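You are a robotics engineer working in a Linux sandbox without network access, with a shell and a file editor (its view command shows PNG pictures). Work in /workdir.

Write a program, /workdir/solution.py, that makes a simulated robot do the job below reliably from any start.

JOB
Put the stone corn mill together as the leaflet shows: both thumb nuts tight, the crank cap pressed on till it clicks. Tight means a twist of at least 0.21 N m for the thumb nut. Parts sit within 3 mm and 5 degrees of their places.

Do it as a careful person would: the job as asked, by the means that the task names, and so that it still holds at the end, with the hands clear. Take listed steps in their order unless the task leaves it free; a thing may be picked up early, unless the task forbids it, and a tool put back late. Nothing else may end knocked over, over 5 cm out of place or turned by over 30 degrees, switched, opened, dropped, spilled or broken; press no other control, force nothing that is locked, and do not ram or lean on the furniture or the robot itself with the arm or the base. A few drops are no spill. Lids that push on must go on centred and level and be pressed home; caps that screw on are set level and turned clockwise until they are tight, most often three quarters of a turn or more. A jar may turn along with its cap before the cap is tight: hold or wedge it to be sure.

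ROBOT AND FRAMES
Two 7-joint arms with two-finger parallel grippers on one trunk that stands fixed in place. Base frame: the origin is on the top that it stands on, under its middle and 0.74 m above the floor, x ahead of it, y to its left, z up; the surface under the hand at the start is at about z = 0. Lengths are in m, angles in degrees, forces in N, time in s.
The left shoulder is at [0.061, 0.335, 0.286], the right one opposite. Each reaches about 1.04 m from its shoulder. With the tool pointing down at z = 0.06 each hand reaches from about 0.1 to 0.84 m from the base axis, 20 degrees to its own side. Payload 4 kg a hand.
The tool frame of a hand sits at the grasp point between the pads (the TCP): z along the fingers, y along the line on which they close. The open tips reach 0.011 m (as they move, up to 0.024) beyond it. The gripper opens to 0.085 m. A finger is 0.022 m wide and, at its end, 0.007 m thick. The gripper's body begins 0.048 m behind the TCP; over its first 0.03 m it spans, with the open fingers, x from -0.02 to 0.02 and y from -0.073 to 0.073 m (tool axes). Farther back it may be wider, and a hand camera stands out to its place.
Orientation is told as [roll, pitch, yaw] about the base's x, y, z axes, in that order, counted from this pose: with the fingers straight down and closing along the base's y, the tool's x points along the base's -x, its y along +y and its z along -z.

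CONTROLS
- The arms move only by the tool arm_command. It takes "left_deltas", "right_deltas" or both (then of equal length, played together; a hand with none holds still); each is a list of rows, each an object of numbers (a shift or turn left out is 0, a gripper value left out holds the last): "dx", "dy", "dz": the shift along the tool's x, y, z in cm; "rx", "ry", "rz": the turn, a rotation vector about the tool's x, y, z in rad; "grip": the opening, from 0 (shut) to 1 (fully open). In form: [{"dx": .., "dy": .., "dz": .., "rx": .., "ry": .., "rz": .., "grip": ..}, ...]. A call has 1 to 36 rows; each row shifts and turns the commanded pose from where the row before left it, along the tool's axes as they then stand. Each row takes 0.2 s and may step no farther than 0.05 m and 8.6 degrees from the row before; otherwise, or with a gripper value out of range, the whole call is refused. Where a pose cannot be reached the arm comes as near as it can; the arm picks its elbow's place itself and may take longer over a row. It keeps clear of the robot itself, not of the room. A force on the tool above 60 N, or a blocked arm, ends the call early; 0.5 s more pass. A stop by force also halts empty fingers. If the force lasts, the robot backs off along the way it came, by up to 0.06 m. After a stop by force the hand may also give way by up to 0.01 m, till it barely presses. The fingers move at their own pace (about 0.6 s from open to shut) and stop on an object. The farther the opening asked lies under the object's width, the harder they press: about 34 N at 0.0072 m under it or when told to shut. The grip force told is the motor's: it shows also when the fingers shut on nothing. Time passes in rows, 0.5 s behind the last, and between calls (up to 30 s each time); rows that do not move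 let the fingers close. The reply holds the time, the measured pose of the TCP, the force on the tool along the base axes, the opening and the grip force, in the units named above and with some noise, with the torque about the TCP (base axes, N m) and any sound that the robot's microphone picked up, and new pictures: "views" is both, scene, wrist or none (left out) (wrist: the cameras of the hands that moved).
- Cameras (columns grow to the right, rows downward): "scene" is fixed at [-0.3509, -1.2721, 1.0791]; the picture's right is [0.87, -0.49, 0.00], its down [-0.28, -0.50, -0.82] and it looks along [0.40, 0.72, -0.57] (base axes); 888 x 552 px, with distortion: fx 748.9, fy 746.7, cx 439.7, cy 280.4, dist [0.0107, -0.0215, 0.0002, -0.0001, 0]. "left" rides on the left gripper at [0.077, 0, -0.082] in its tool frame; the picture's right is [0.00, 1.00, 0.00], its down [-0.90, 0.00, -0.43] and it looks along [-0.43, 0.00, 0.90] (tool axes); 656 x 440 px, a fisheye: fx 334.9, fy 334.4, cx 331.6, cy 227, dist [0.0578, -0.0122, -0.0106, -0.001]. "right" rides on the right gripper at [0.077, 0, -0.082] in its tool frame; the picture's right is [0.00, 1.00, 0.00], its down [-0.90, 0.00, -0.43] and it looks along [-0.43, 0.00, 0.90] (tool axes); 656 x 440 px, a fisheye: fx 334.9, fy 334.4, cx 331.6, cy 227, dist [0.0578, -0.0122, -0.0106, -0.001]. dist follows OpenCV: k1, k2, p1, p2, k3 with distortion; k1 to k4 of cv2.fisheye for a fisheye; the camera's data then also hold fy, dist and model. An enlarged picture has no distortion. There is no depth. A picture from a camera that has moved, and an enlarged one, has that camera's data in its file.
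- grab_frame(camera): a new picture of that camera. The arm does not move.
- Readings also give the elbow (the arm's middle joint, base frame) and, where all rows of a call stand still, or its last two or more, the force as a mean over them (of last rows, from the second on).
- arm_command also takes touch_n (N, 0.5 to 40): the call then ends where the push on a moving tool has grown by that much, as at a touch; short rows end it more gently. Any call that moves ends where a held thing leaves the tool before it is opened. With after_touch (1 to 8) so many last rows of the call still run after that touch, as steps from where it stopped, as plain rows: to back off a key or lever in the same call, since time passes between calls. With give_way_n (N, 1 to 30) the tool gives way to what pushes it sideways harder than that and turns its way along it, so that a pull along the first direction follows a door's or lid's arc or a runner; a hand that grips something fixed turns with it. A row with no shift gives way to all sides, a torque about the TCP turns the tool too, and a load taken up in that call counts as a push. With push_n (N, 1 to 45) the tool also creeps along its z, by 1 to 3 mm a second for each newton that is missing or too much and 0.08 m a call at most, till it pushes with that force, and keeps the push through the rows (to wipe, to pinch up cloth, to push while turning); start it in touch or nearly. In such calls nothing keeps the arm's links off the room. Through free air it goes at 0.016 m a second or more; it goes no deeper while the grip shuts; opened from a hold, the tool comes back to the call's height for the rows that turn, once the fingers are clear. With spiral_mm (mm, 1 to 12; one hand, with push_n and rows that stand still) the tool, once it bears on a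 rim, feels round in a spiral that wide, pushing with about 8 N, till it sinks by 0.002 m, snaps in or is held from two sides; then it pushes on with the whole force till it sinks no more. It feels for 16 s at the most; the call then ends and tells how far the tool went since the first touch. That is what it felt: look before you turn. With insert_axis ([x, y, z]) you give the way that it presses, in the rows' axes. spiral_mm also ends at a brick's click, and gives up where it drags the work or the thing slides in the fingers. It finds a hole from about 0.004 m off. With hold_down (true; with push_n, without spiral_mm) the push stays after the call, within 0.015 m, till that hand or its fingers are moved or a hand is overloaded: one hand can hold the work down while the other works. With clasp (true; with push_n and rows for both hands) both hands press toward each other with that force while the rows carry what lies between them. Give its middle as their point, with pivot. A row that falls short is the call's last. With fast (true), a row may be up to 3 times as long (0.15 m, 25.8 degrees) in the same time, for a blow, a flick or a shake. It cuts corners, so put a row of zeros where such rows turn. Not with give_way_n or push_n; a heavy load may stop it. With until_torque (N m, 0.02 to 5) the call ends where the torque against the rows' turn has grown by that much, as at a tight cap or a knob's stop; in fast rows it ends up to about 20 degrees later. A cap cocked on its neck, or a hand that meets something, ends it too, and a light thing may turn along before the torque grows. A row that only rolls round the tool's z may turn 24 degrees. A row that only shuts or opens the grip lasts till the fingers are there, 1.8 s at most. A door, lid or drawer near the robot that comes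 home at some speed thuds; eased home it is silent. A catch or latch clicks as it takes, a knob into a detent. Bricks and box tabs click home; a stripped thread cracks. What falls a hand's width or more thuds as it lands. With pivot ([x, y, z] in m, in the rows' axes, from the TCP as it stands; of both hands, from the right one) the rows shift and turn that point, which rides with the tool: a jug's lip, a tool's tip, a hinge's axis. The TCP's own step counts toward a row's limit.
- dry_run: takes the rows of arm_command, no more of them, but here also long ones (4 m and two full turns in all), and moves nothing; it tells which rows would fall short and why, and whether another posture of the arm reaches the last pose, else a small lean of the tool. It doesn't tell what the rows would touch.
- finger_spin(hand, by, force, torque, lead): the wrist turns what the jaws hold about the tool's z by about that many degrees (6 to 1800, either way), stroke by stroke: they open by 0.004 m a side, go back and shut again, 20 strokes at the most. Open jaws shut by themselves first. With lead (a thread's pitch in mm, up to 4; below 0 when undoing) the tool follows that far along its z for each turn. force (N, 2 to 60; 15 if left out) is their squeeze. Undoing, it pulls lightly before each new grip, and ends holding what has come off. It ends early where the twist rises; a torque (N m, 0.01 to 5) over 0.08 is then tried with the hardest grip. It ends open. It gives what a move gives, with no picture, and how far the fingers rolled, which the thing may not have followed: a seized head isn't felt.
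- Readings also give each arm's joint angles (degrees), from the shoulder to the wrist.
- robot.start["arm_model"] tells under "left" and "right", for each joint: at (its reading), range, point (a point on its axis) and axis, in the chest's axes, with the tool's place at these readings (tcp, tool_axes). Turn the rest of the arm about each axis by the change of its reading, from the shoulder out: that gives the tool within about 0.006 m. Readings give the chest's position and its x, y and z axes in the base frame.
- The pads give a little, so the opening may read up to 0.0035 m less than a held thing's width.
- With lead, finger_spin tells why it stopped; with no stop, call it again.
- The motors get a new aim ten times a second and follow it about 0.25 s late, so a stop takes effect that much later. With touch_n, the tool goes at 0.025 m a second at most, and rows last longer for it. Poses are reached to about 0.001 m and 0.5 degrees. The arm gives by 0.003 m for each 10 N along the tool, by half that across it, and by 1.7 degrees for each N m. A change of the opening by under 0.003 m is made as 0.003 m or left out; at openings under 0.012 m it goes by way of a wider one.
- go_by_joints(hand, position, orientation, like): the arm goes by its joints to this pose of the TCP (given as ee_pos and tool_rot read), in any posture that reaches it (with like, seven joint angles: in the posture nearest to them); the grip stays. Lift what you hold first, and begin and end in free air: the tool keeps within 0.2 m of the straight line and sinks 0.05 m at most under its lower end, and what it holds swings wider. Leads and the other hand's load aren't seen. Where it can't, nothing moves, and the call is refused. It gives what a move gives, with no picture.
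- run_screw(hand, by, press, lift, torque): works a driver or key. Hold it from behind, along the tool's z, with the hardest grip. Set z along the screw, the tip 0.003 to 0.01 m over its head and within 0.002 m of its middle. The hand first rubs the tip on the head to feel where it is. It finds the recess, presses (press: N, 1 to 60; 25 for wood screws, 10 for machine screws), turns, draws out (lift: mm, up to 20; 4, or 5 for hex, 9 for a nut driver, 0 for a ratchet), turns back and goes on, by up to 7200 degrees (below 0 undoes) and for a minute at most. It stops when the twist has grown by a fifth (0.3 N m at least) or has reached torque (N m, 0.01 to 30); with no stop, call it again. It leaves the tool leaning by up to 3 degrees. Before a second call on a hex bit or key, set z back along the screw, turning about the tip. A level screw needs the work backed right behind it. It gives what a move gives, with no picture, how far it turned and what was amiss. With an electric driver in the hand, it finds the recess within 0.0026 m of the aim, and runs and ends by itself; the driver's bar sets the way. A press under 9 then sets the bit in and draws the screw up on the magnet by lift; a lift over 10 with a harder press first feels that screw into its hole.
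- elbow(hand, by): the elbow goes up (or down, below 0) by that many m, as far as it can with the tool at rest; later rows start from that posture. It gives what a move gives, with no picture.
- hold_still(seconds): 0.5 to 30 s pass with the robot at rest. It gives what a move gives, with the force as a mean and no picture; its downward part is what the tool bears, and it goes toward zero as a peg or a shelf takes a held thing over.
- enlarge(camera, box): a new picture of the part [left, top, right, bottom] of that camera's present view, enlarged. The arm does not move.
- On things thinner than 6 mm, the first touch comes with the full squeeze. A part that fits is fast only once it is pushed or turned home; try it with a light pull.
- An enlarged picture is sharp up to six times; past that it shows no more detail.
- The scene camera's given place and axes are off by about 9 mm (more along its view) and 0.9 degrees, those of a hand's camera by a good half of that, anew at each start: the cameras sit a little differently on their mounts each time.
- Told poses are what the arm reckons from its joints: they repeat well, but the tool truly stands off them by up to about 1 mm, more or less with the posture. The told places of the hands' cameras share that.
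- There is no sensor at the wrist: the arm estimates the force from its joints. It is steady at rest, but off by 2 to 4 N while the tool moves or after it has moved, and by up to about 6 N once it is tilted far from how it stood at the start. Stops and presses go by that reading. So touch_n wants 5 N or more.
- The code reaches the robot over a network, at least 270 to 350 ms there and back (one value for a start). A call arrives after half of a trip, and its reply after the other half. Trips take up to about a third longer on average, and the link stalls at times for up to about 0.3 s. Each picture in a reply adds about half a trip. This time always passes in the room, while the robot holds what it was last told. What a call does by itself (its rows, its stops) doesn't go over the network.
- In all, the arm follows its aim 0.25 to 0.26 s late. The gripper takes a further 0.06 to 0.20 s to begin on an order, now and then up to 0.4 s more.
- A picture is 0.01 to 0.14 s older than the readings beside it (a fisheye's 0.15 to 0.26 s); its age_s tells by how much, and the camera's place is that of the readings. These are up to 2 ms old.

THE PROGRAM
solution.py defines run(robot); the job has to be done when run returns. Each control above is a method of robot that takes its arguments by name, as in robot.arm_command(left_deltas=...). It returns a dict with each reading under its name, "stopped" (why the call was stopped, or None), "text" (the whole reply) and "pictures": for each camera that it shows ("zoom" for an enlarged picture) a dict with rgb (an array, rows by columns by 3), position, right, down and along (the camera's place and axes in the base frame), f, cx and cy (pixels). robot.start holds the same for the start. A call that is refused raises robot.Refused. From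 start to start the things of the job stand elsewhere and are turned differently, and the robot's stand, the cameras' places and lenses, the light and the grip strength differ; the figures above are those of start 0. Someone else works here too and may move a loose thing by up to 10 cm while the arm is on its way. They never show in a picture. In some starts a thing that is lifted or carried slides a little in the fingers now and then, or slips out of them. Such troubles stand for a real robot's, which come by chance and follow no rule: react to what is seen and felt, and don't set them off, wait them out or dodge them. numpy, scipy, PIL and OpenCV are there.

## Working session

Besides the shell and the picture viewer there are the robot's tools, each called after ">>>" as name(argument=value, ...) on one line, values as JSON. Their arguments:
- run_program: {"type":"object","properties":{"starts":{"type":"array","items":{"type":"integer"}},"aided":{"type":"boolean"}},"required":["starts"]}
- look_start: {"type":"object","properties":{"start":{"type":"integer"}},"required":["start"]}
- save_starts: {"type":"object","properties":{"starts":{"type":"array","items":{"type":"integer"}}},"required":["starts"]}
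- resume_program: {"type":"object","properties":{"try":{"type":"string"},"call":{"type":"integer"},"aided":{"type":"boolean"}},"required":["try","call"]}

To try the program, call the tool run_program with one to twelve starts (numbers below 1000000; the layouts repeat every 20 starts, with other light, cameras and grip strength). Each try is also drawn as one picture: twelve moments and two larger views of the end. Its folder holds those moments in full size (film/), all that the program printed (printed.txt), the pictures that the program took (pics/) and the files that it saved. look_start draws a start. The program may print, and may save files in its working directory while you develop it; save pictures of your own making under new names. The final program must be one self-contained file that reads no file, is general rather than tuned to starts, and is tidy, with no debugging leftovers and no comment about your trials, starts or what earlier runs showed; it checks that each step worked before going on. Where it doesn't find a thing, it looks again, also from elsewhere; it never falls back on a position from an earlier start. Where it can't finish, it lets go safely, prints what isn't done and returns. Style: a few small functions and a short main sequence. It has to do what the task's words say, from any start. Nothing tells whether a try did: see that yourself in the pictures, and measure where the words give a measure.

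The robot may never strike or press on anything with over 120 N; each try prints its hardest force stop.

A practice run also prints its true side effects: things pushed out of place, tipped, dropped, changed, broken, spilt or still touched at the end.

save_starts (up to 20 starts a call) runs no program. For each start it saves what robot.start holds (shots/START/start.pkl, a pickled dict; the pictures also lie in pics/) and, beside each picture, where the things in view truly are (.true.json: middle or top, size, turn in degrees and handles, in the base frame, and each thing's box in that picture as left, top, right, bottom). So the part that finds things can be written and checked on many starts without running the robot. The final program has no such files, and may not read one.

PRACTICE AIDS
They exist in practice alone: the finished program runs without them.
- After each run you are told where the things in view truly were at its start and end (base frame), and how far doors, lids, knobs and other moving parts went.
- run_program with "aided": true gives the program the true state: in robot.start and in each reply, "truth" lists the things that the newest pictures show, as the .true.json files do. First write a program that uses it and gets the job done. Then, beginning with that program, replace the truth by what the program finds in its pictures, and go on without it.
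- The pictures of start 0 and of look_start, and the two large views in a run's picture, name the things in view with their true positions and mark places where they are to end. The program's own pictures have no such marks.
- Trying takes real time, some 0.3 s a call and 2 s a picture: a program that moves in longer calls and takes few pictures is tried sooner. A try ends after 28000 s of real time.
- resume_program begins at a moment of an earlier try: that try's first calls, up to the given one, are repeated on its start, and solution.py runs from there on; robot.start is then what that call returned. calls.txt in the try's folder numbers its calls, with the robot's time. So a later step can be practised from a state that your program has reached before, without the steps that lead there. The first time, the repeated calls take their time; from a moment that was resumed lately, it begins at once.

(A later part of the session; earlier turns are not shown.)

```bash
cd /workdir && cat src/d_hand.py src/e_plan.py
```

```text
# ------------------------------------------------------------------ arms

def tip(width):
    """How far the fingertips reach beyond the TCP at that opening."""
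    return 0.011 + 0.95 * (np.sqrt(0.0571 ** 2 - (width / 2 - 0.0049) ** 2) - 0.043)


def gripper(width):
    """The hand as boxes in the tool's frame: the fingers and their links, then the body and camera."""
    half, end = width * 500, tip(width) * 1000
    finger = [(11, half, half + 8, end - 37, end), (14, half + 2, half + 22, end - 54, end - 37),
              (18, min(half + 2, 12), min(half + 40, 73), -70, end - 54)]
    return [Block((-x, min(s * a, s * b), back), (x, max(s * a, s * b), front))
            for s in (1, -1) for x, a, b, back, front in finger] + [
        Block((-18, -66, -100), (18, 66, -48)), Lathe((0, -200), (42, -200), (39, -100), (0, -100)),
        Block((-53, -18, -122), (-30, 18, -82)), Block((36, -8, -130), (66, 8, -102)),
        Block((64, -18, -116), (103, 18, -81)), Block((36, -46, -166), (86, 46, -141))]


def row(step):
    values = (*step[:3, 3] * 100, *np.radians(turn_of(step)))
    return dict(zip(('dx', 'dy', 'dz', 'rx', 'ry', 'rz'), map(float, values)))


class Hand:
    def __init__(self, robot, side):
        self.robot, self.side, self.reply = robot, side, robot.start
        self.sign = 1 if side == 'left' else -1
        self.shoulder = np.array([0.06, 0.33 * self.sign, 0.286])
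        self.lens = View(robot.start['pictures'][side], None)
        self.mount = MOUNT  # refined by calibrate
        self.mill = None  # the foot's pose as this arm reckons it
        self.aim = self.pose  # the commanded pose, from which rows count
        self.sounds = []

    def call(self, control, **arguments):
        self.reply = getattr(self.robot, control)(**arguments)
        self.sounds += filter(None, [self.reply.get('heard')])
        miss = inv(self.aim) @ self.pose
        lost = self.reply['stopped'] or norm(miss[:3, 3]) > 0.0015 or norm(turn_of(miss)) > 1
        self.aim = self.pose if lost else self.aim @ frame(miss[:3, 3] / 3, turn_of(miss) / 3)
        return self.reply['stopped']

    def read(self, name):
        return np.array(self.reply[f'{self.side}_{name}'])

    @property
    def pose(self):
        pose = frame(self.read('ee_pos'))
        pose[:3, :3] = Rotation.from_euler('xyz', self.read('tool_rot'), degrees=True).as_matrix() * (-1, 1, -1)
        return pose

    def posture(self, pose):
        """The joint angles that reach a pose with the elbow up."""
        upper, fore = 0.4208, 0.3144
        wrist = apply(pose, (0, 0, -0.3095)) - self.shoulder
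        far = np.clip(norm(wrist), 0.11, 0.735)
        lift = np.degrees(np.arccos(wrist[2] / norm(wrist))
                          - np.arccos((upper ** 2 + far ** 2 - fore ** 2) / (2 * upper * far)))
        bend = np.degrees(np.arccos((far ** 2 - upper ** 2 - fore ** 2) / (2 * upper * fore)))
        rest = inv(upright((0, 0, 0), bearing(wrist)) @ frame(turn=(0, lift + bend, 0))) @ pose
        roll, pitch = bearing(rest[:, 2]), lean(rest)
        spin = bearing((-rest[2, 0], rest[2, 1]))
        return wrap(np.array([-self.sign * bearing(wrist), lift, 0, bend,
                              self.sign * roll, pitch, self.sign * (spin + 180)]))

    def strain(self, pose):
        """How near a pose brings the arm to its limits: 1 is too near."""
        angles = self.posture(pose)
        return max(abs(angles[3] - 86) / 55, angles[5] / 110, abs(angles[6]) / 155, abs(angles[4]) / 80)

    def line(self, start, end, step):
        """Poses along a straight line; the hand turns the way that the wrist allows."""
        arm = [bearing(pose[:3, 3] - self.shoulder) for pose in (start, end)]
        spin = wrap(heading(end) - arm[1]) + arm[1] - wrap(heading(start) - arm[0]) - arm[0]
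        rest = turn_of(inv(start) @ upright((0, 0, 0), -spin) @ end)
        shift = end[:3, 3] - start[:3, 3]
        count = int(max(norm(shift) / step, (abs(spin) + norm(rest)) / 8)) + 1
        return [upright(start[:3, 3] + share * shift, share * spin) @ frame(-start[:3, 3]) @ start
                @ frame(turn=share * rest) for share in np.arange(1, count + 1) / count]

    def send(self, rows, **options):
        return self.call('arm_command', **{f'{self.side}_deltas': rows}, **options)

    def move(self, *goals, step=0.03, **options):
        """Go through the goals, with a short rest at each; returns why it was stopped."""
        path = [self.aim]
        for goal in goals:
            path += self.line(path[-1], goal, step) + [goal]
        for first in range(0, len(path) - 1, 36):
            piece = path[first:first + 37]
            self.aim = piece[-1]
            if self.send([row(inv(a) @ b) for a, b in zip(piece, piece[1:])], **options):
                break
        return self.reply['stopped']

    def go(self, *goals, step=0.03):
        """A move through free air, which has to arrive."""
        for way in (goals, goals[-1:]):
            stopped = self.move(*way, step=step)
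            miss = inv(goals[-1]) @ self.pose
            if stopped or norm(miss[:3, 3]) > 0.015:
                break
            if norm(miss[:3, 3]) < 0.002 and norm(turn_of(miss)) < 1.5:
                return
        raise Trouble(f'the {self.side} arm did not arrive ({stopped or "out of reach"})')

    def swing(self, pose):
        """Go by the joints, into the elbow-up posture."""
        angles = Rotation.from_matrix(pose[:3, :3] * (-1, 1, -1)).as_euler('xyz', degrees=True)
        self.call('go_by_joints', hand=self.side, position=pose[:3, 3].tolist(), orientation=angles.tolist(),
                  like=self.posture(pose).tolist())

    def set_fingers(self, width):
        self.send([{'grip': float(np.clip(width / 0.085, 0, 1))}, {}])

    def look(self, shape=None, pose=None, margin=0.01):
        """A picture of all that the camera sees, or an enlarged one of a shape at that pose."""
        if shape is None:
            picture = self.robot.grab_frame(camera=self.side)['pictures'][self.side]
        else:
            seen = inv(self.pose @ self.mount) @ pose
            points = apply(seen, outline(shape, inv(seen)[:3, 3])[0])
            pixels, rim = self.lens.pixels(points), margin / norm(points, axis=1).mean() * self.lens.lens['f']
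            box = np.clip([pixels.min(0) - rim, pixels.max(0) + rim], 0, self.lens.rgb.shape[1::-1])
            if (box[1] - box[0]).min() < 20:
                return self.look()
            picture = self.robot.enlarge(camera=self.side, box=box.astype(int).ravel().tolist())['pictures']['zoom']
        return View(picture, self.pose, self.mount, gripper(self.read('width'))[:7])


# ------------------------------------------------------------------ planning

def posts(shape, pose):
    """A shape as upright cylinders: rows of x, y, radius and top."""
    rows = []
    for solid in shape:
        centres, radii = solid.discs()
        centres = apply(pose, centres)
        rows += [np.c_[centres[:, :2], radii, centres[:, 2] + radii * np.sin(np.radians(lean(pose)))]]
    return np.vstack(rows)


def skin(shape):
    """Points on a shape that stand for it when looking for collisions."""
    return np.vstack([solid.skin() for solid in shape])


class Bench:
    """What is known of the mill, the parts and the things around them."""

    def __init__(self, robot):
        self.hands = [Hand(robot, 'left'), Hand(robot, 'right')]
        self.parts, self.mill, self.load = parts(), None, None

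    def identify(self, views):
        """Find the loose parts in the views, the easiest to tell first."""
        survey = Survey(views)
        x, y, _ = np.moveaxis(abs(apply(inv(self.mill), survey.GRID)), -1, 0)
        free = (x < 0.19) & (y < 0.41) & ((x > 0.078) | (y > 0.118))
        for name in SEARCH_ORDER:
            for part in [part for part in self.parts if part.name == name and not part.home]:
                part.pose = survey.find(part.shape, part.tint, range(0, 360, 5) if part.yaws else [0], free)
                for *at, radius, _ in [] if part.pose is None else posts(part.shape, part.pose):
                    free &= norm(survey.GRID[..., :2] - at, axis=2) > radius + 0.007

    def obstacles(self, but=None):
        things = [(FOOT + FIXTURES, self.mill)] + [
            (part.shape, part.pose) for part in self.parts if part is not but and part.pose is not None]
        return np.vstack([posts(*thing) for thing in things] + [ROBOT])

    def gaps(self, points, obstacles):
        """For each point and obstacle, how far the point is beside it and above it."""
        beside = norm(points[:, None, :2] - obstacles[:, :2], axis=2) - obstacles[:, 2]
        return beside, points[:, 2:] - obstacles[:, 3]

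    def clearance(self, points, obstacles):
        return np.maximum(*self.gaps(points, obstacles)).min()

    def travel(self, hand, goal, load=None):
        """Rise over all that lies on the way, cross over and come down to the goal."""
        start, obstacles = hand.pose, self.obstacles(but=load and load.part)
        points = skin(gripper(hand.read('width')))
        if load:
            points = np.vstack([points, apply(load.held, skin(load.part.shape))])
        height = max(start[2, 3], goal[2, 3])
        for pose in [start] + hand.line(start, goal, 0.02):
            beside, above = self.gaps(apply(pose, points), obstacles)
            height = max(height, pose[2, 3] + 0.015 - above[beside < 0.015].min(initial=1))
        hand.go(raised(start, height - start[2, 3]), raised(goal, height - goal[2, 3]), goal)

    def choose(self, part, grip, places):
        """The hand, grasp and place that leave the most room, both where the part is and where it goes."""
        obstacles, points = self.obstacles(but=part), skin(gripper(grip.width / 1000 + 2 * GAPE))

        def cost(hand, pose):
            strain = max(hand.strain(pose), hand.strain(raised(pose, 0.08)))
            room = self.clearance(apply(pose, points), obstacles) if strain < 1 else 0
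            if room < 0.001:
                return np.inf
            across = max(0, -hand.sign * pose[1, 3] - 0.1)
            return strain ** 4 + (hand.posture(pose)[6] / 130) ** 2 + 0.004 / room + 4 * across

        options = []
        for hand in self.hands:
            for tilt in grip.tilts:
                taking = {facing: cost(hand, part.pose @ grip.pose(facing, tilt)) for facing in grip.facings}
                for facing in sorted(taking, key=taking.get)[:None if part.yaws else 1]:
                    hold = grip.pose(facing, tilt)
                    options += [(taking[facing] + cost(hand, place @ hold) + tilt / 40, hand, hold, place)
                                for place in places(hand) if taking[facing] < np.inf]
        best = min(options, key=lambda option: option[0], default=[np.inf])
        return best[1:] if best[0] < np.inf else None

    def free_places(self, part):
        """Poses on a free patch of the board, near the part and in easy reach."""
        obstacles, points = self.obstacles(but=part), skin(part.shape)

        def cost(place):
            room = self.clearance(apply(place, points), obstacles)
            near = min(norm((place[:3, 3] - hand.shoulder)[:2]) for hand in self.hands)
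            return norm(place[:3, 3] - part.pose[:3, 3]) + 0.004 / max(room, 1e-6) + 5 * max(0, 0.3 - near)

        yaws = (135, 180, 225) if part.yaws else range(0, 360, 15)
        spots = [self.mill @ frame((x, y, 0)) for x in np.arange(-0.14, 0.141, 0.02) for y in np.arange(-0.36, 0.361, 0.02)]
        if part.yaws:
            return sorted((spot @ upright((0, 0, 0), yaw) for spot in spots for yaw in yaws), key=cost)[:12]
        spot = min(spots, key=cost)
        return [spot @ upright((0, 0, 0), yaw) for yaw in yaws]


def seats(part, mill):
    """The poses in which a part is at home."""
    return [mill @ upright(np.array(part.seat) / 1000, yaw) for yaw in part.yaws or range(0, 360, 15)]
```

```bash
cd /workdir && cat src/f_job.py src/y_debug.py build.sh lg.sh
```

```text
# ------------------------------------------------------------------ looking round

def find_foot(views):
    return Survey(views).find(PLATE, (RED, PLATE[0]), range(-20, 21, 5))


def park(bench, hand):
    """Take a hand out of the way, with the elbow up."""
    rest = tool((0.40, hand.sign * 0.40 - 0.08 + 0.5 * bench.mill[1, 3], 0.34), 0)
    if norm((hand.pose - rest)[:3, 3]) > 0.01:
        bench.travel(hand, rest)
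    if abs(hand.read('joint angles')[2]) > 25:
        hand.swing(rest)


def take_turn(bench, hand):
    """Make room for one hand to work."""
    for other in bench.hands:
        if other is not hand or abs(hand.read('joint angles')[2]) > 45:
            park(bench, other)


def calibrate(bench, hand):
    """Find the foot exactly, and the camera's true place on the hand, from views all round the foot."""
    take_turn(bench, hand)
    bench.travel(hand, tool(apply(bench.mill, (0, 0, 0.24)), 0))
    views = [hand.look()]
    hand.mill = find_foot(views)
    if hand.mill is None:
        raise Trouble('the foot is not where it seemed to be')
    for y, turn in ((None, 0), (-STUD, 0), (0, -80), (STUD, 0), (0, 80)):
        if y is not None:
            at = apply(hand.mill, (0, y * hand.sign / 1000, 0.165))
            bench.travel(hand, tool(at, bearing(at - hand.shoulder) + turn))
            views += [hand.look([solid], hand.mill, 0.012) for solid in FOOT if solid.at[1] * y * hand.sign >= 0]
        mount, mill = hand.mount, hand.mill
        values, quality = fit(FOOT, views, lambda v, view: inv(view.tool @ mount @ frame(v[:3], v[3:6]))
                              @ mill @ upright((*v[6:8], 0), v[8]), [0.005] * 3 + [0.6] * 3 + [0.01, 0.01, 3], 0.015)
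        hand.mount, hand.mill = mount @ frame(values[:3], values[3:6]), mill @ upright((*values[6:8], 0), values[8])
        note('calibrate', quality, values[:3] * 1000, values[3:6], hand.mill[:3, 3] * 1000, heading(hand.mill))
    if quality < 0.3:
        raise Trouble('the foot was not recognised')
    bench.mill = hand.mill


def set_up(bench):
    """Find the foot, from elsewhere if need be, and get to know both cameras."""
    for x in (0.36, 0.28, 0.46):
        for hand in bench.hands[::-1]:
            hand.swing(tool((x, 0.3 * hand.sign - 0.03, 0.34), 0))
        bench.mill = find_foot([hand.look() for hand in bench.hands])
        if bench.mill is not None:
            break
    else:
        raise Trouble('the mill foot was not found')
    for hand in bench.hands[::-1]:
        bench.parts[1].pose = bench.mill @ frame((*np.array(HOLDER) / 1000, 0))
        calibrate(bench, hand)


def survey(bench):
    """Look over the whole board for the loose parts, and again from elsewhere if one is missing."""
    for x, height in ((-0.01, 0.28), (-0.07, 0.24), (0.06, 0.32)):
        views = []
        for hand in sorted(bench.hands, key=lambda hand: hand.sign * hand.pose[1, 3]):
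            take_turn(bench, hand)
            hand.set_fingers(0.085)
            for y in (0.04, 0.19, 0.34):
                bench.travel(hand, tool(apply(bench.mill, (x, hand.sign * y, height)), 0))
                views.append(hand.look())
        bench.identify(views)
        if all(part.pose is not None for part in bench.parts):
            return


def locate(hand, shape, pose, reach=0.008):
    """The exact pose of a thing that stands near that pose, or None."""
    view = hand.look(shape, pose, reach + 0.004)
    values, quality = fit(shape, [view], lambda v, view: inv(view.tool @ view.mount) @ pose @ upright((*v[:2], 0), v[2]),
                          [reach, reach, 5], reach)
    note('locate', quality, values[:2] * 1000, values[2])
    return pose @ upright((*values[:2], 0), values[2]) if quality > 0.3 else None


def is_seated(hand, part, seat):
    """Whether the camera shows the part down on its seat."""
    view = hand.look(part.shape, seat, 0.008)
    values, quality = fit(part.shape, [view], lambda v, view: inv(view.tool @ view.mount) @ seat @ frame(v[:3], v[3:]),
                          [0.0003, 0.0003, 0.004, 1, 1, 2], 0.004)
    note('seated', quality, values[:3] * 1000, values[3:])
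    return quality > 0.2 and abs(values[2]) < 0.003


# ------------------------------------------------------------------ handling

class Load:
    """A part in a hand."""

    def __init__(self, bench, part, grip, hand, hold):
        """Take the part up."""
        self.bench, self.part, self.hand, self.width = bench, part, hand, grip.width / 1000
        take_turn(bench, hand)
        hand.set_fingers(self.width + 2 * GAPE)
        top = max(posts(part.shape, part.pose)[:, 3].max(), 0.05)
        bench.travel(hand, raised(part.pose @ hold, 0.03 + top - BOARD - grip.at[2] / 1000))
        pose = locate(hand, part.shape, part.pose)
        if pose is None:
            raise Trouble(f'the {part.name} is not where it was')
        part.pose = pose
        hand.go(raised(pose @ hold, hand.pose[2, 3] - (pose @ hold)[2, 3]))
        if hand.move(pose @ hold, touch_n=10):
            raise Trouble(f'something is in the way of the fingers at the {part.name}')
        hand.set_fingers(0)
        self.held = inv(hand.pose) @ pose
        self.held[1, 3] = inv(hold)[1, 3]
        self.check()
        bench.load = self
        hand.go(raised(hand.aim, 0.045 if part.name == 'spindle' else 0.02), step=0.01)

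    @property
    def pose(self):
        return self.hand.pose @ self.held

    def above(self, place):
        return self.pose[2, 3] - place[2, 3]

    def check(self):
        if abs(self.hand.read('width') - self.width + 0.0005) > min(0.004, self.width * 0.6):
            raise Trouble(f'the {self.part.name} is not in the fingers')

    def inspect(self):
        """See how the part sits in the fingers now."""
        self.check()
        hand, held, pads = self.hand, self.held, frame((0, 0, tip(self.width) - 0.005))

        def slid(v):
            return pads @ frame(v[:3], v[3:]) @ inv(pads) @ held

        view = hand.look(self.part.shape, self.pose, 0.008)
        values, quality = fit(self.part.shape, [view], lambda v, view: inv(view.mount) @ slid(v),
                              [0.002, 0.0005, 0.003, 1, 4, 3], 0.005)
        note('in hand', quality, values[:3] * 1000, values[3:])
        if quality > 0.25:
            self.held = slid(values)

    def carry(self, place):
        self.bench.travel(self.hand, place @ inv(self.held), self)
        self.inspect()

    def bring(self, place):
        self.hand.go(place @ inv(self.held))

    def sink(self, place):
        """Straight down, until it touches."""
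        self.hand.move(raised(self.hand.aim, -self.above(place) - 0.006), step=0.003, touch_n=7)
        note('above', self.above(place) * 1000)

    def slide_on(self, seat, entry, rest):
        """Slide the part down to `rest` above its seat; where it catches, look again and feel for the way."""
        for attempt in range(4):
            self.bring(raised(seat, entry + 0.004))
            self.sink(seat)
            if self.above(seat) > rest:
                self.inspect()
            if self.above(seat) > rest and attempt:
                self.hand.send([{}], push_n=10, spiral_mm=4, insert_axis=(-self.hand.pose[2, :3]).tolist())
                self.sink(seat)
            if self.above(seat) <= rest:
                return
            self.hand.move(raised(self.hand.pose, entry + 0.008 - self.above(seat)), step=0.005)
            self.inspect()
        raise Trouble(f'the {self.part.name} does not go down')

    def release(self, place, rise):
        self.hand.set_fingers(self.width + 2 * GAPE)
        self.part.pose, self.bench.load = place, None
        self.hand.move(raised(self.hand.pose, rise))

    def put_down(self, place):
        self.carry(raised(place, 0.012))
        self.bring(raised(place, 0.006))
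        self.sink(place)
        self.release(place, 0.05)


def fetch(bench, part):
    """Take a part in its proper grip, after moving it into the open if need be; returns it and its seat."""
    twins = [twin for twin in bench.parts if twin.name == part.name and not twin.home and twin.pose is not None]
    if not twins:
        raise Trouble(f'the {part.name} was not found')
    for twin in twins:
        part.pose, twin.pose = twin.pose, part.pose
        plan = bench.choose(part, part.grip, lambda hand: seats(part, hand.mill))
        if plan:
            return Load(bench, part, part.grip, *plan[:2]), plan[2]
    places, grip = bench.free_places(part), part.spare or part.grip
    plan = bench.choose(part, grip, lambda hand: places)
    if plan is None:
        raise Trouble(f'there is no way to take the {part.name}')
    Load(bench, part, grip, *plan[:2]).put_down(plan[2])
    return fetch(bench, part)


# ------------------------------------------------------------------ the job

def twist(hand, degrees):
    """Turn what the fingers hold a little further and let go; returns the twist that it took."""
    hand.send([{'rz': float(np.radians(degrees))}, {}, {}])
    holding = hand.read('moment')[2]
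    hand.set_fingers(0.036)
    note('twist', holding, hand.read('moment')[2])
    return holding - hand.read('moment')[2]


def tighten(load, seat):
    """Run a nut down its stud, in strokes of half a turn, until it is tight."""
    hand, middle = load.hand, bearing(seat[:3, 3] - load.hand.shoulder)

    def holding(gap, turn):
        return seat @ upright((0, 0, gap), middle + turn - heading(seat @ inv(load.held))) @ inv(load.held)

    gap = load.above(seat)
    for _ in range(20):
        start = wrap(heading(hand.pose) - middle)
        stopped = hand.move(holding(gap - PITCH * (start + 90) / 360, -90), until_torque=0.35)
        gap -= PITCH * (start - wrap(heading(hand.pose) - middle)) / 360
        load.check()
        note('stroke', gap * 1000, hand.read('elbow'))
        if stopped and gap < 0.002:
            for degrees in (2, 3, 4):
                if twist(hand, degrees) > 0.3:
                    return
                hand.set_fingers(0)
        hand.set_fingers(0.036)
        hand.go(holding(gap, 90))
        hand.set_fingers(0)
    raise Trouble('the thumb nut does not get tight')


def press_home(hand):
    """Press on the cap, harder and harder, until it clicks."""
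    for force in (16, 24, 32):
        hand.send([{}] * 8, push_n=force)
        if hand.sounds:
            return
    raise Trouble('the cap did not click')


def fit_part(bench, part):
    """One step of the leaflet."""
    load, seat = fetch(bench, part)
    hand, entry, aim = load.hand, part.entry / 1000, seat
    load.carry(raised(seat, entry + 0.03))
    if part.name in ('crank', 'cap'):
        head = locate(hand, HEAD if part.name == 'crank' else HEAD[1:], seats(bench.parts[1], hand.mill)[0], 0.004)
        if head is not None:
            aim = upright((*head[:2, 3], seat[2, 3]), heading(seat) + wrap(heading(head), 90) * bool(part.yaws))
    hand.sounds.clear()
    load.slide_on(aim, entry, 0.0105 if part.name == 'thumb nut' else 0.003)
    if part.name == 'thumb nut':
        tighten(load, seat)
    if part.name == 'cap':
        press_home(hand)
    if part.name in ('crank', 'cap'):
        hand.move(raised(seat, load.above(seat)) @ inv(load.held))
    load.release(seat, entry + 0.03)
    if not is_seated(hand, part, seat):
        print(f'the {part.name} does not show on its seat')
    part.home = True


def recover(bench):
    """Put down whatever a hand still holds, and look at everything afresh."""
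    for hand in bench.hands:
        hand.move(raised(hand.pose, 0.03))
    survey(bench)


def run(robot):
    bench = Bench(robot)
    try:
        set_up(bench)
        survey(bench)
        for index, part in enumerate(bench.parts):
            note('=====', part.name, index)
            for attempt in range(2):
                try:
                    fit_part(bench, part)
                    break
                except Trouble as trouble:
                    print(trouble)
                    if attempt or bench.load:
                        raise
                    recover(bench)
        for hand in bench.hands:
            park(bench, hand)
    except Trouble as trouble:
        print('not done:', trouble)


# ================================================================== development only
import pickle, os, time, json, builtins, traceback
from PIL import Image
np.set_printoptions(precision=2, suppress=True, linewidth=220)
CALLS, TRUTH = [0], {}
def log(*a, end='\n'):
    with open('log.txt', 'a') as f: builtins.print(*a, file=f, end=end)
def print(*a):
    log('PRINT', *a); builtins.print(*a)
def note(*a):
    log('   ', *[np.round(np.array(x, float), 2).tolist() if not isinstance(x, str) and x is not None else x for x in a])
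_call = Hand.call
def call(self, control, **k):
    aim = self.aim; s = _call(self, control, **k); CALLS[0] += 1
    d = ((self.pose[:3, 3] - aim[:3, 3]) * 1000).round(1).tolist()
    r = self.reply
    rows = k.get(self.side + '_deltas', [])
    opts = {a: b for a, b in k.items() if not a.endswith('deltas') and a not in ('like', 'position', 'orientation', 'hand', 'insert_axis')}
    if rows and 'grip' in rows[0]: opts['grip'] = round(rows[0]['grip'] * 85, 1)
    extra = {a: b for a, b in r.items() if not a.startswith(('left', 'right', 'chest', 'stopped')) and a not in ('text', 'clock', 'pictures', 'truth', 'stopped', 'arm_model')}
    log(f"#{CALLS[0]} t{r['clock']:.0f} {self.side[0]} {'' if control == 'arm_command' else control}{opts or ''} p{(self.read('ee_pos') * 1000).round(1).tolist()} d{d} F{self.read('ft_force').round().astype(int).tolist()} w{self.read('width') * 1000:.1f} q{self.read('joint angles').round().astype(int).tolist()} {(s or '')[:150].replace('the force on the tool changed by as much as was asked; the commanded pose now lies on the row', 'TOUCH')} {extra or ''}")
    if 'push_n' in k: log('    TEXT', [l for l in r['text'].split('\n') if not l.startswith(('left', 'right', 'chest', 'clock'))])
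    return s
Hand.call = call
class Spy:
    def __init__(self, robot): self.robot = robot
    def __getattr__(self, name):
        f = getattr(self.robot, name)
        if not callable(f) or isinstance(f, type): return f
        def g(**k):
            r = f(**k); Spy.last = r; return r
        return g
_look = Hand.look
def look(self, *a, **k):
    n = CALLS[0]; v = _look(self, *a, **k)
    if CALLS[0] == n: CALLS[0] += 1
    v.n, v.side, v.width, v.truth = CALLS[0], self.side, float(self.read('width')), Spy.last.get('truth', [])
    pickle.dump(dict(v.lens, tool=v.tool, side=self.side, mount=self.mount, width=v.width, n=v.n, truth=v.truth), open(f'v{v.n:03d}.pkl', 'wb'))
    return v
Hand.look = look
NAMES = {'PAN': 'masa pan', 'SPINDLE': 'mill spindle', 'HEAD': 'mill spindle', 'LOWER': 'lower millstone', 'UPPER': 'upper millstone', 'WORM': 'feed worm', 'SLEEVE': 'spacer sleeve', 'HOPPER': 'mill hopper', 'NUT': 'thumb nut', 'CRANK': 'mill crank', 'CAP': 'crank cap'}
MID = {'PAN': 15, 'SPINDLE': 84.5, 'HEAD': 84.5, 'LOWER': 17, 'UPPER': 17.5, 'WORM': 29, 'SLEEVE': 18, 'HOPPER': 23, 'NUT': 8.5, 'CRANK': 22, 'CAP': 8}
_fit = fit
def fit(shape, views, place, slack, reach):
    values, q = _fit(shape, views, place, slack, reach)
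    v = views[-1]; im = v.lens['rgb'].copy(); pose = place(values, v)
    for u in v.trace(shape, pose)[1]: cv2.circle(im, (int(u[0] * 8), int(u[1] * 8)), 7, (0, 255, 255), -1, cv2.LINE_AA, 3)
    Image.fromarray(im).save(f'o{v.n:03d}.jpg', quality=88)
    name = [k for k, s in globals().items() if s is shape and k.isupper()]
    pickle.dump(dict(shape=name, pose=pose, start=place(0 * values, v), q=q, slack=slack), open(f'f{v.n:03d}.pkl', 'wb'))
    log(f'    (o{v.n:03d})', end='')
    if name and name[0] in NAMES:
        mid = apply(v.tool @ v.mount @ pose, (0.041 * (name[0] == 'CRANK'), 0, MID[name[0]] / 1000))
        ts = [t for t in v.truth if t['name'] == NAMES[name[0]]]
        if ts:
            t = min(ts, key=lambda t: norm(t['centre'] - mid)); log(f" [true-seen {((t['centre'] - mid) * 1000).round(1).tolist()} tilt {t['tilt']} yaw {t['yaw']:.0f}]", end='')
    return values, q
def save_state(bench, name):
    pickle.dump(dict(calls=CALLS[0], mill=bench.mill, poses=[(p.pose, p.home) for p in bench.parts], hands=[(h.mount, h.mill) for h in bench.hands], lens=[h.lens.lens for h in bench.hands]), open(f'state_{name}.pkl', 'wb'))
    log(f'== state {name} after call {CALLS[0]}')
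def load_state(robot, path):
    s = pickle.load(open(path, 'rb'))
    robot.start['pictures'] = dict(zip(('left', 'right'), s['lens']))
    bench = Bench(Spy(robot)); bench.mill = s['mill']; CALLS[0] = s['calls']
    for p, x in zip(bench.parts, s['poses']): p.pose, p.home = x
    for h, x in zip(bench.hands, s['hands']): h.mount, h.mill = x
    return bench
_fit_part = fit_part
def fit_part(bench, part):
    save_state(bench, CALLS[0]); _fit_part(bench, part)
_run = run
def run(robot):
    try:
        _run(Spy(robot))
        if 'truth' in robot.start:
            for t in robot.grab_frame(camera='scene')['truth']: log('END', t['name'], t['centre'], 'yaw', t['yaw'], 'tilt', t['tilt'])
    except Exception:
        log(traceback.format_exc()); raise
#!/bin/bash
# build.sh [main.py] : development build
cat src/[a-h]_*.py src/y_debug.py $1 > solution.py
python3 -m py_compile solution.py
#!/bin/bash
# lg.sh rundir-prefix [from-pattern] : compact log
sed -e 's/stopped in row \([0-9]*\) ([a-z]* hand): the force on the tool changed.*/TOUCH/' -e 's/stopped in row \([0-9]*\) ([a-z]* hand): the torque grew.*/TORQUE/' -e 's/stopped in row \([0-9]*\) ([a-z]* hand): TOUCH.*/TOUCH/' -e 's/ q\[[^]]*\]//' -e 's/, /,/g' runs/$1/log.txt | awk -v p="${2:-.}" '$0~p{f=1} f' | cut -c1-${W:-170}
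```

```bash
cd /workdir && ls runs | tail -8; ./lg.sh 014_start40 | sed -n 1,140p
```

```text
013_start29
013_start30
013_start31
013_start33
014_start40
014_start41
014_start43
014_start53
#1 t8 r go_by_joints p[359.9,-330.0,339.9] d[-78.3,-8.2,66.4] F[0,-2,0] w85.3  
#2 t16 l go_by_joints p[360.2,270.5,340.6] d[-8.6,194.9,-18.6] F[0,-2,1] w85.3  
    found 0.44 0.31 [376.0,-42.0,12.0] 0.0
#5 t20 l  p[400.0,299.0,338.9] d[0.0,0.0,-1.1] F[0,0,1] w85.3  
#6 t24 r  p[377.0,-41.9,253.0] d[1.0,0.1,1.0] F[-1,-1,0] w85.3  
    found 0.28 0.19 [378.0,-42.0,12.0] 0.0
    (o007)    calibrate 0.76 [1.25,1.38,-5.7] [-0.07,0.04,-0.01] [373.25,-36.99,12.0] -0.01
#8 t29 r  p[374.2,59.3,177.9] d[0.9,0.3,0.9] F[-1,0,0] w85.3  
    (o010)    calibrate 0.85 [2.58,0.89,-2.69] [0.0,0.14,-0.1] [373.3,-41.04,12.0] -0.19
#11 t35 r  p[374.1,-40.8,177.6] d[0.8,0.2,0.6] F[-1,-1,0] w85.3  
    (o014)    calibrate 0.82 [-2.1,0.06,0.84] [-0.02,0.19,-0.15] [372.44,-40.11,12.0] 0.0
#15 t41 r  p[372.8,-135.7,177.4] d[0.4,0.4,0.4] F[-1,-1,0] w85.3  
    (o017)    calibrate 0.82 [-0.06,0.01,-0.03] [0.01,0.01,-0.0] [372.45,-40.09,12.0] 0.03
#18 t48 r  p[372.8,-39.5,177.9] d[0.4,0.6,0.9] F[-1,-2,0] w85.3  
    (o021)    calibrate 0.78 [0.0,0.07,0.04] [0.0,-0.03,0.02] [372.38,-40.0,12.0] 0.03
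#22 t58 r  p[399.2,-499.8,340.2] d[-0.8,0.2,0.2] F[-1,0,1] w85.3  
#23 t60 r go_by_joints p[399.7,-499.7,339.9] d[-0.0,0.2,-0.2] F[-1,0,0] w85.3  
#24 t65 l  p[372.3,-39.8,250.7] d[-0.1,0.2,-1.3] F[-1,0,2] w85.3  
    found 0.29 0.2 [376.0,-48.0,12.0] 0.0
    (o025)    calibrate 0.86 [1.07,2.06,-7.59] [-0.13,0.18,0.06] [370.23,-43.79,12.0] -0.01
#26 t70 l  p[369.6,-138.9,175.8] d[-0.6,0.9,-1.2] F[1,0,1] w85.3  
    (o028)    calibrate 0.85 [-3.91,-0.65,-1.42] [0.24,-0.26,0.07] [372.29,-38.57,12.0] -0.07
#29 t76 l  p[372.4,-39.1,177.9] d[0.1,-0.5,0.9] F[1,-1,0] w85.3  
    (o032)    calibrate 0.83 [1.03,-0.5,0.42] [-0.05,-0.18,0.14] [372.48,-39.12,12.0] -0.29
#33 t83 l  p[373.4,56.5,177.4] d[0.4,-0.4,0.4] F[1,-1,1] w85.3  
    (o035)    calibrate 0.82 [-0.46,-0.56,-0.21] [-0.04,0.15,-0.29] [372.12,-39.46,12.0] 0.03
#36 t89 l  p[372.7,-39.7,177.5] d[0.6,-0.2,0.5] F[0,0,0] w85.3  
    (o039)    calibrate 0.78 [-0.38,-0.1,0.16] [-0.05,0.1,-0.02] [372.13,-39.32,12.0] 0.03
#40 t94 l {'grip': 85.0} p[372.6,-39.7,177.6] d[0.3,-0.2,0.4] F[0,0,0] w85.3  
#41 t97 l  p[362.2,1.0,292.1] d[0.1,0.3,0.1] F[1,-1,1] w85.3  
#43 t101 l  p[361.6,150.0,292.4] d[-0.4,-0.7,0.4] F[2,-2,0] w85.3  
#45 t104 l  p[362.0,300.7,292.2] d[0.0,0.0,0.2] F[1,-1,1] w85.3  
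#47 t107 l  p[400.2,300.4,340.7] d[0.2,0.1,0.7] F[0,0,-1] w85.3  
#48 t108 r {'grip': 85.0} p[399.9,-499.6,340.3] d[0.2,0.3,0.3] F[-1,0,0] w85.3  
#49 t114 r  p[362.7,-79.7,292.6] d[0.5,-0.4,0.6] F[0,-1,1] w85.3  
#51 t117 r  p[362.3,-229.4,292.5] d[0.1,-0.1,0.5] F[0,0,1] w85.3  
#53 t120 r  p[362.2,-379.7,291.6] d[-0.1,-0.4,-0.4] F[0,1,0] w85.3  
    found 0.7 0.08 [278.0,140.0,12.0] 0.0
    found 0.41 0.22 [522.0,312.0,12.0] 0.0
    found 0.52 0.22 [462.0,-300.0,12.0] 90.0
    found 0.59 0.35 [278.0,276.0,12.0] 0.0
    found 0.33 0.15 [332.0,-254.0,12.0] 270.0
    found 0.6 0.46 [282.0,-338.0,12.0] 0.0
    found 0.46 0.13 [312.0,-396.0,12.0] 0.0
    found 0.55 0.48 [224.0,-336.0,12.0] 0.0
    found 0.48 0.06 [378.0,-240.0,12.0] 0.0
    found 0.54 0.09 [504.0,-18.0,12.0] 0.0
    found 0.55 0.12 [252.0,-86.0,12.0] 0.0
    ===== pan 0.0
== state 54 after call 54
#55 t139 r  p[399.4,-499.8,340.1] d[-0.6,-0.1,0.1] F[-1,-1,1] w85.3  
#56 t141 l {'grip': 64.0} p[400.1,300.3,340.7] d[0.0,-0.1,0.5] F[0,0,-1] w64.3  
#57 t146 l  p[521.7,311.9,100.4] d[-0.3,-0.1,-0.2] F[2,0,1] w64.3  
    (o058) [true-seen [0.4,-0.5,0.0] tilt 0 yaw -158]    locate 0.66 [-2.44,-1.48] -0.08
#59 t148 l  p[520.2,310.0,100.6] d[0.6,-0.5,0.2] F[2,0,1] w64.3  
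#60 t151 l {'touch_n': 10} p[519.4,310.5,36.0] d[-0.2,-0.0,-0.6] F[1,0,2] w64.3  
#61 t153 l {'grip': 0.0} p[519.7,310.4,36.3] d[0.2,-0.1,-0.1] F[1,0,2] w52.4  
#62 t155 l  p[519.6,310.4,56.6] d[0.0,-0.1,0.3] F[1,0,-3] w52.4  
#63 t161 l  p[372.4,-39.6,119.9] d[0.2,-0.2,-0.4] F[1,0,-2] w52.4  
    (o064) [true-seen [-0.6,-0.4,0.2] tilt 0 yaw 127]    in hand 0.69 [0.22,-0.16,-0.18] [0.03,-0.04,0.01]
#65 t163 l  p[371.5,-39.2,94.0] d[-0.4,0.1,-0.1] F[0,0,-2] w52.4  
#66 t167 l {'touch_n': 7} p[372.5,-39.4,54.6] d[0.7,-0.1,6.4] F[1,-2,0] w52.4 TOUCH
    above 0.48
#67 t168 l {'grip': 64.0} p[372.4,-39.4,54.5] d[-0.1,0.0,-0.1] F[1,-2,0] w63.6  
#68 t170 l  p[371.9,-39.0,120.8] d[-0.5,0.4,0.3] F[1,-1,0] w63.6  
    (o069) [true-seen [-0.6,-0.8,-0.4] tilt 0 yaw 126]    seated 0.66 [-0.06,0.44,0.41] [-0.22,0.18,-0.0]
    ===== spindle 1.0
== state 69 after call 69
#70 t173 l {'grip': 24.0} p[371.8,-38.9,120.4] d[-0.4,0.4,-0.2] F[1,-1,0] w23.6  
#71 t177 l  p[481.8,125.2,235.3] d[-0.5,0.1,-0.1] F[0,-1,0] w23.6  
    (o072) [true-seen [-0.2,-0.7,0.5] tilt 0 yaw -90]    locate 0.76 [-0.09,0.63] -2.68
#73 t179 l  p[481.8,125.1,235.3] d[-0.4,-0.6,0.0] F[1,-1,-1] w23.6  
#74 t184 l {'touch_n': 10} p[482.0,126.5,150.1] d[-0.2,0.8,-0.3] F[1,-1,0] w23.6  
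#75 t185 l {'grip': 0.0} p[482.1,126.4,150.3] d[-0.0,0.4,0.0] F[1,-1,1] w11.6  
#76 t187 l  p[481.9,125.7,195.3] d[-0.2,-0.4,0.0] F[0,-1,-4] w11.6  
#77 t191 l  p[371.8,-39.5,234.1] d[-0.1,-0.6,-0.2] F[2,-1,-2] w11.6  
    (o078) [true-seen [0.3,-0.8,-0.0] tilt 0 yaw -87]    in hand 0.82 [-0.52,-0.33,0.29] [-0.16,-0.14,-0.77]
#79 t193 l  p[371.9,-39.6,208.2] d[-0.2,-0.1,-0.4] F[2,-2,-1] w11.6  
#80 t197 l {'touch_n': 7} p[372.5,-40.0,168.4] d[0.5,-0.5,5.6] F[1,-1,1] w11.6 TOUCH
    above -0.19
#81 t198 l {'grip': 24.0} p[372.5,-40.0,168.4] d[0.0,0.0,0.0] F[1,-1,1] w24.0  
#82 t200 l  p[372.1,-39.1,234.3] d[-0.4,0.9,-0.1] F[1,-1,-1] w24.0  
    (o083) [true-seen [-0.3,-0.6,0.5] tilt 0 yaw -88]    seated 0.69 [0.03,0.04,0.02] [0.11,0.1,-0.54]
    ===== lower stone 2.0
== state 83 after call 83
#84 t203 l {'grip': 37.5} p[372.0,-39.1,234.0] d[-0.4,0.6,-0.4] F[1,-1,-1] w38.0  
#85 t208 l  p[284.4,280.3,105.0] d[-1.0,0.0,-0.9] F[-1,0,2] w38.0  
    (o086) [true-seen [0.3,-0.4,-0.0] tilt 0 yaw -90]    locate 0.89 [-1.29,-0.59] 0.02
#87 t210 l  p[283.7,280.0,105.3] d[-0.4,0.3,0.3] F[0,0,2] w38.0  
#88 t213 l {'touch_n': 10} p[283.8,279.8,61.8] d[-0.3,0.1,0.4] F[0,0,2] w38.0  
#89 t215 l {'grip': 0.0} p[283.8,279.8,61.8] d[-0.2,0.1,0.3] F[0,0,2] w0.0  
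PRINT the lower stone is not in the fingers
#90 t216 l  p[283.6,279.7,92.0] d[-0.2,-0.1,0.2] F[0,0,0] w0.0  
#91 t218 r  p[399.2,-499.9,370.2] d[-0.2,-0.1,0.1] F[0,-1,0] w85.3  
#92 t220 r  p[399.9,-500.2,339.9] d[-0.1,-0.5,-0.1] F[-1,0,2] w85.3  
#93 t222 l {'grip': 85.0} p[283.5,279.7,91.9] d[-0.2,-0.1,0.0] F[0,0,0] w84.8  
#94 t227 l  p[362.4,-0.4,291.8] d[0.3,-1.1,-0.2] F[2,0,-1] w84.8  
#96 t230 l  p[363.0,150.7,291.6] d[1.0,0.0,-0.4] F[2,-2,0] w84.8  
#98 t234 l  p[362.5,301.1,292.2] d[0.5,0.4,0.2] F[0,-1,0] w84.8  
#100 t237 l  p[400.6,300.4,339.4] d[0.6,0.1,-0.6] F[0,-1,1] w84.8  
#101 t238 r {'grip': 85.0} p[399.9,-500.2,340.1] d[-0.1,-0.4,0.1] F[-1,0,3] w85.3  
#102 t244 r  p[362.0,-78.9,291.5] d[-0.2,0.4,-0.5] F[1,0,2] w85.3  
#104 t247 r  p[362.1,-229.0,291.5] d[-0.1,0.3,-0.5] F[0,0,2] w85.3  
#106 t251 r  p[361.8,-379.1,292.0] d[-0.5,0.2,-0.0] F[-2,0,1] w85.3  
    found 0.71 0.07 [278.0,140.0,12.0] 0.0
    found 0.52 0.17 [462.0,-302.0,12.0] 90.0
    found 0.63 0.35 [372.0,276.0,12.0] 0.0
    found 0.34 0.15 [332.0,-254.0,12.0] 270.0
    found 0.6 0.46 [282.0,-338.0,12.0] 0.0
    found 0.46 0.13 [312.0,-396.0,12.0] 0.0
    found 0.55 0.5 [224.0,-336.0,12.0] 0.0
    found 0.5 0.27 [378.0,-240.0,12.0] 0.0
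    found 0.53 0.1 [504.0,-18.0,12.0] 0.0
    found 0.57 0.14 [252.0,-86.0,12.0] 0.0
== state 107 after call 107
#108 t269 r  p[399.4,-499.7,339.9] d[-0.6,-0.0,-0.1] F[0,1,1] w85.3  
#109 t270 l {'grip': 37.5} p[400.6,300.4,339.4] d[0.4,0.0,-0.4] F[0,-1,0] w37.2  
#110 t276 l  p[376.0,282.7,106.1] d[-0.3,-0.7,0.2] F[0,0,1] w37.2  
    (o111) [true-seen [0.6,-0.0,0.0] tilt 0 yaw -92]    locate 0.89 [-0.56,0.04] 0.05
#112 t278 l  p[375.7,283.6,106.5] d[0.0,0.2,0.4] F[0,0,1] w37.2  
#113 t281 l {'touch_n': 10} p[375.7,283.3,61.2] d[0.0,-0.1,-0.2] F[-1,0,2] w37.2  
#114 t282 l {'grip': 0.0} p[375.7,283.4,61.5] d[0.0,0.0,0.2] F[-1,1,2] w24.8  
#115 t284 l  p[376.1,283.1,81.1] d[0.4,-0.3,-0.3] F[-1,1,-6] w24.0  
#116 t289 l  p[375.4,-32.4,278.0] d[-1.0,-0.4,-0.5] F[-1,0,-4] w24.0  
    (o117) [true-seen [0.1,-0.0,0.6] tilt 0 yaw -96]    in hand 0.75 [-0.14,-0.11,0.16] [-0.12,-0.32,0.55]
#118 t291 l  p[375.7,-31.8,252.3] d[-0.9,0.1,-0.3] F[-1,0,-4] w24.0  
#119 t300 l {'touch_n': 7} p[375.8,-30.9,145.9] d[-0.5,1.0,0.4] F[-1,0,-2] w24.0  
#120 t303 l {'touch_n': 7} p[375.7,-30.8,115.7] d[-0.6,1.1,5.9] F[0,0,-1] w24.0 TOUCH
    above 0.09
#121 t304 l {'grip': 37.5} p[375.7,-30.8,115.8] d[0.0,0.0,0.1] F[-1,0,2] w37.6  
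#122 t307 l  p[375.7,-30.3,278.9] d[0.0,0.5,0.1] F[0,0,0] w37.6  
    (o123) [true-seen [-0.5,1.0,0.8] tilt 0 yaw -96]    seated 0.34 [-0.23,0.14,-0.75] [-0.7,-1.31,0.0]
    ===== upper stone 3.0
== state 123 after call 123
#124 t310 l {'grip': 64.0} p[375.8,-30.2,278.5] d[0.1,0.4,-0.3] F[0,-1,0] w63.6  
#125 t314 l  p[284.5,143.7,102.1] d[0.8,0.4,-1.0] F[0,0,2] w63.6  
    (o126) [true-seen [0.1,-0.7,0.5] tilt 0 yaw -90]    locate 0.94 [-1.11,0.67] 0.01
#127 t316 l  p[283.2,144.0,102.5] d[0.6,0.0,0.4] F[0,0,2] w63.6  
#128 t319 l {'touch_n': 10} p[282.8,143.6,58.1] d[0.2,-0.4,-0.5] F[-1,1,2] w63.6  
#129 t321 l {'grip': 0.0} p[283.1,143.8,58.3] d[0.4,-0.1,-0.2] F[-1,0,2] w52.0  
```

```bash
cd /workdir && ./lg.sh 014_start40 | grep -E "=====|\(o|PRINT|twist|stroke|END|TEXT|above|heard" | sed -n 24,200p | cut -c1-190
```

```text
    (o111) [true-seen [0.6,-0.0,0.0] tilt 0 yaw -92]    locate 0.89 [-0.56,0.04] 0.05
    (o117) [true-seen [0.1,-0.0,0.6] tilt 0 yaw -96]    in hand 0.75 [-0.14,-0.11,0.16] [-0.12,-0.32,0.55]
    above 0.09
    (o123) [true-seen [-0.5,1.0,0.8] tilt 0 yaw -96]    seated 0.34 [-0.23,0.14,-0.75] [-0.7,-1.31,0.0]
    ===== upper stone 3.0
    (o126) [true-seen [0.1,-0.7,0.5] tilt 0 yaw -90]    locate 0.94 [-1.11,0.67] 0.01
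    (o132) [true-seen [-0.2,0.3,-0.5] tilt 0 yaw -60]    in hand 0.88 [-0.11,-0.14,-0.14] [-0.02,-0.09,-0.11]
    above -0.44
    (o138) [true-seen [0.6,0.3,0.8] tilt 0 yaw -60]    seated 0.7 [0.19,-0.06,-0.84] [0.06,0.22,-0.0]
    ===== worm 4.0
    (o142) [true-seen [-0.2,0.2,-0.0] tilt 0 yaw 131]    locate 0.9 [-0.8,-1.24] 0.02
    (o148) [true-seen [0.1,0.8,0.6] tilt 1 yaw 130]    in hand 0.94 [-0.27,-0.11,0.05] [-0.57,-0.02,0.03]
    above -0.44
    (o154) [true-seen [-0.2,0.7,1.1] tilt 0 yaw 131]    seated 0.75 [-0.01,0.04,-1.05] [-0.54,-0.24,0.0]
    ===== sleeve 5.0
    (o158) [true-seen [-0.6,-0.0,0.0] tilt 0 yaw 103]    locate 0.67 [-0.4,-1.95] 0.01
    (o164) [true-seen [-1.2,0.5,0.2] tilt 1 yaw -77]    in hand 0.62 [-1.1,-0.27,1.38] [-0.16,1.45,0.47]
    above -0.3
    (o169) [true-seen [-0.3,0.2,-0.3] tilt 0 yaw -79]    seated 0.55 [0.01,0.15,0.28] [-0.32,0.14,0.0]
    ===== sleeve 6.0
    (o172) [true-seen [-0.6,-0.1,-0.0] tilt 0 yaw -102]    locate 0.75 [-1.43,-1.95] 0.0
    (o178) [true-seen [0.2,0.0,-0.4] tilt 0 yaw -73]    in hand 0.64 [-0.26,-0.09,-0.39] [0.01,-0.89,-0.01]
    above 0.08
    (o183) [true-seen [0.4,-0.1,1.0] tilt 0 yaw -74]    seated 0.73 [0.06,0.0,-1.04] [-0.01,0.31,-0.0]
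    ===== hopper 7.0
    (o186) [true-seen [0.0,0.1,-0.0] tilt 0 yaw -90]    locate 0.76 [-0.14,0.04] 0.01
    (o192) [true-seen [-1.0,0.4,0.7] tilt 1 yaw -90]    in hand 0.7 [-0.65,-0.42,1.25] [0.51,0.14,-0.46]
    above -1.27
    (o197) [true-seen [-0.3,-0.1,0.8] tilt 0 yaw -90]    seated 0.79 [0.02,0.03,-0.79] [-0.11,0.13,-0.35]
    ===== thumb nut 8.0
    (o200) [true-seen [-0.3,-0.1,0.5] tilt 0 yaw 57]    locate 0.73 [-0.72,0.07] -0.01
    (o206) [true-seen [0.2,0.2,0.1] tilt 0 yaw 87]    in hand 0.71 [-0.49,-0.12,-0.01] [-0.11,-0.13,-0.01]
    above 7.81
    stroke 7.47 [0.21,-0.16,0.64]
    stroke 6.84 [0.21,-0.16,0.64]
    stroke 6.21 [0.21,-0.16,0.64]
    stroke 5.59 [0.21,-0.15,0.64]
    stroke 4.96 [0.21,-0.15,0.64]
    stroke 4.34 [0.21,-0.15,0.64]
    stroke 3.71 [0.21,-0.15,0.64]
    stroke 3.09 [0.21,-0.15,0.64]
    stroke 2.46 [0.21,-0.15,0.64]
    stroke 1.84 [0.2,-0.15,0.64]
    stroke 1.21 [0.21,-0.15,0.64]
    stroke 0.59 [0.2,-0.15,0.64]
    stroke 0.21 [0.24,-0.18,0.63]
    twist 0.28 -0.11
    (o263) [true-seen [-0.4,-0.0,-0.2] tilt 0 yaw 67]    seated 0.67 [0.03,-0.01,0.19] [-0.02,0.13,-0.0]
    ===== thumb nut 9.0
    (o266) [true-seen [-0.4,-0.0,0.5] tilt 0 yaw 169]    locate 0.71 [-0.58,0.04] 0.0
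    (o272) [true-seen [-0.5,0.5,0.2] tilt 1 yaw 124]    in hand 0.65 [-0.21,-0.09,-0.21] [0.18,0.11,-0.72]
    above 0.18
    (o279) [true-seen [-0.5,-0.1,0.5] tilt 0 yaw 123]    locate 0.68 [-0.87,-0.21] -0.0
    (o285) [true-seen [0.3,-0.3,-0.5] tilt 0 yaw -132]    in hand 0.7 [0.16,-0.17,-0.07] [-0.02,0.03,0.0]
    above 7.77
    stroke 7.36 [0.16,-0.24,0.68]
    stroke 6.73 [0.16,-0.24,0.68]
    stroke 6.11 [0.16,-0.24,0.68]
    stroke 5.48 [0.17,-0.24,0.68]
    stroke 4.86 [0.17,-0.24,0.68]
    stroke 4.23 [0.17,-0.24,0.68]
    stroke 3.61 [0.17,-0.24,0.68]
    stroke 2.98 [0.17,-0.24,0.68]
    stroke 2.35 [0.17,-0.24,0.68]
    stroke 1.73 [0.17,-0.24,0.68]
    stroke 1.1 [0.17,-0.24,0.68]
    stroke 0.48 [0.17,-0.24,0.68]
    stroke 0.19 [0.19,-0.28,0.68]
    twist 0.09 -0.03
    twist 0.12 -0.05
    twist 0.29 -0.04
    (o347) [true-seen [-0.3,-0.2,-0.2] tilt 0 yaw -149]    seated 0.73 [0.08,0.12,0.25] [-0.25,0.14,-0.0]
    ===== crank 10.0
    (o350) [true-seen [0.1,-0.9,0.0] tilt 0 yaw -90]    locate 0.75 [1.15,-0.14] 0.06
    (o356) [true-seen [-0.4,0.2,0.8] tilt 0 yaw -179]    in hand 0.56 [-0.3,-0.17,0.09] [-0.01,0.32,-0.03]
    (o357) [true-seen [0.0,-0.4,0.5] tilt 0 yaw -86]    locate 0.66 [-0.41,1.42] 2.49
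    above -0.29
    (o363) [true-seen [-4.4,-0.2,-7.1] tilt 5 yaw -178]    seated 0.41 [0.02,-0.1,3.15] [0.17,0.01,-0.14]
PRINT the crank does not show on its seat
    ===== cap 11.0
    (o367) [true-seen [-0.6,-0.2,0.0] tilt 0 yaw -166]    locate 0.6 [-1.37,-0.8] 0.01
    (o373) [true-seen [0.0,-0.9,0.6] tilt 0 yaw -136]    in hand 0.45 [-0.45,0.07,0.44] [-0.02,0.19,0.0]
    (o374)    locate 0.65 [-2.15,1.15] 0.95
    above 1.06
#377 t1017 l {'push_n': 16} p[371.5,-39.7,216.2] d[1.0,-0.5,-1.4] F[-1,1,16] w22.0  {'heard': 'snap'}
    TEXT ['heard: snap']
    (o381) [true-seen [-3.1,0.3,-3.1] tilt 1 yaw -136]    seated 0.16 [-0.06,0.01,3.1] [-0.04,-0.08,-0.0]
PRINT the cap does not show on its seat
END masa pan [0.372,-0.04,0.045] yaw 126.0 tilt 0
END mill spindle [0.371,-0.04,0.115] yaw -88.0 tilt 1
END lower millstone [0.372,-0.039,0.083] yaw -96.0 tilt 0
END upper millstone [0.373,-0.04,0.104] yaw -60.0 tilt 0
END feed worm [0.371,-0.04,0.129] yaw 129.0 tilt 1
END spacer sleeve [0.373,-0.136,0.104] yaw -74.0 tilt 0
END spacer sleeve [0.372,0.056,0.104] yaw -78.0 tilt 0
END mill hopper [0.372,-0.04,0.145] yaw -90.0 tilt 0
END mill crank [0.327,-0.041,0.192] yaw -178.0 tilt 5
END thumb nut [0.372,-0.136,0.136] yaw -149.0 tilt 0
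END thumb nut [0.372,0.056,0.136] yaw 67.0 tilt 0
END crank cap [0.369,-0.039,0.197] yaw -136.0 tilt 1
END red salsa jar [0.252,-0.535,0.036] yaw -100.0 tilt 0
END green salsa jar [0.272,-0.625,0.036] yaw -98.0 tilt 0
END masa flour box [0.292,-0.73,0.038] yaw -7.0 tilt 0
```

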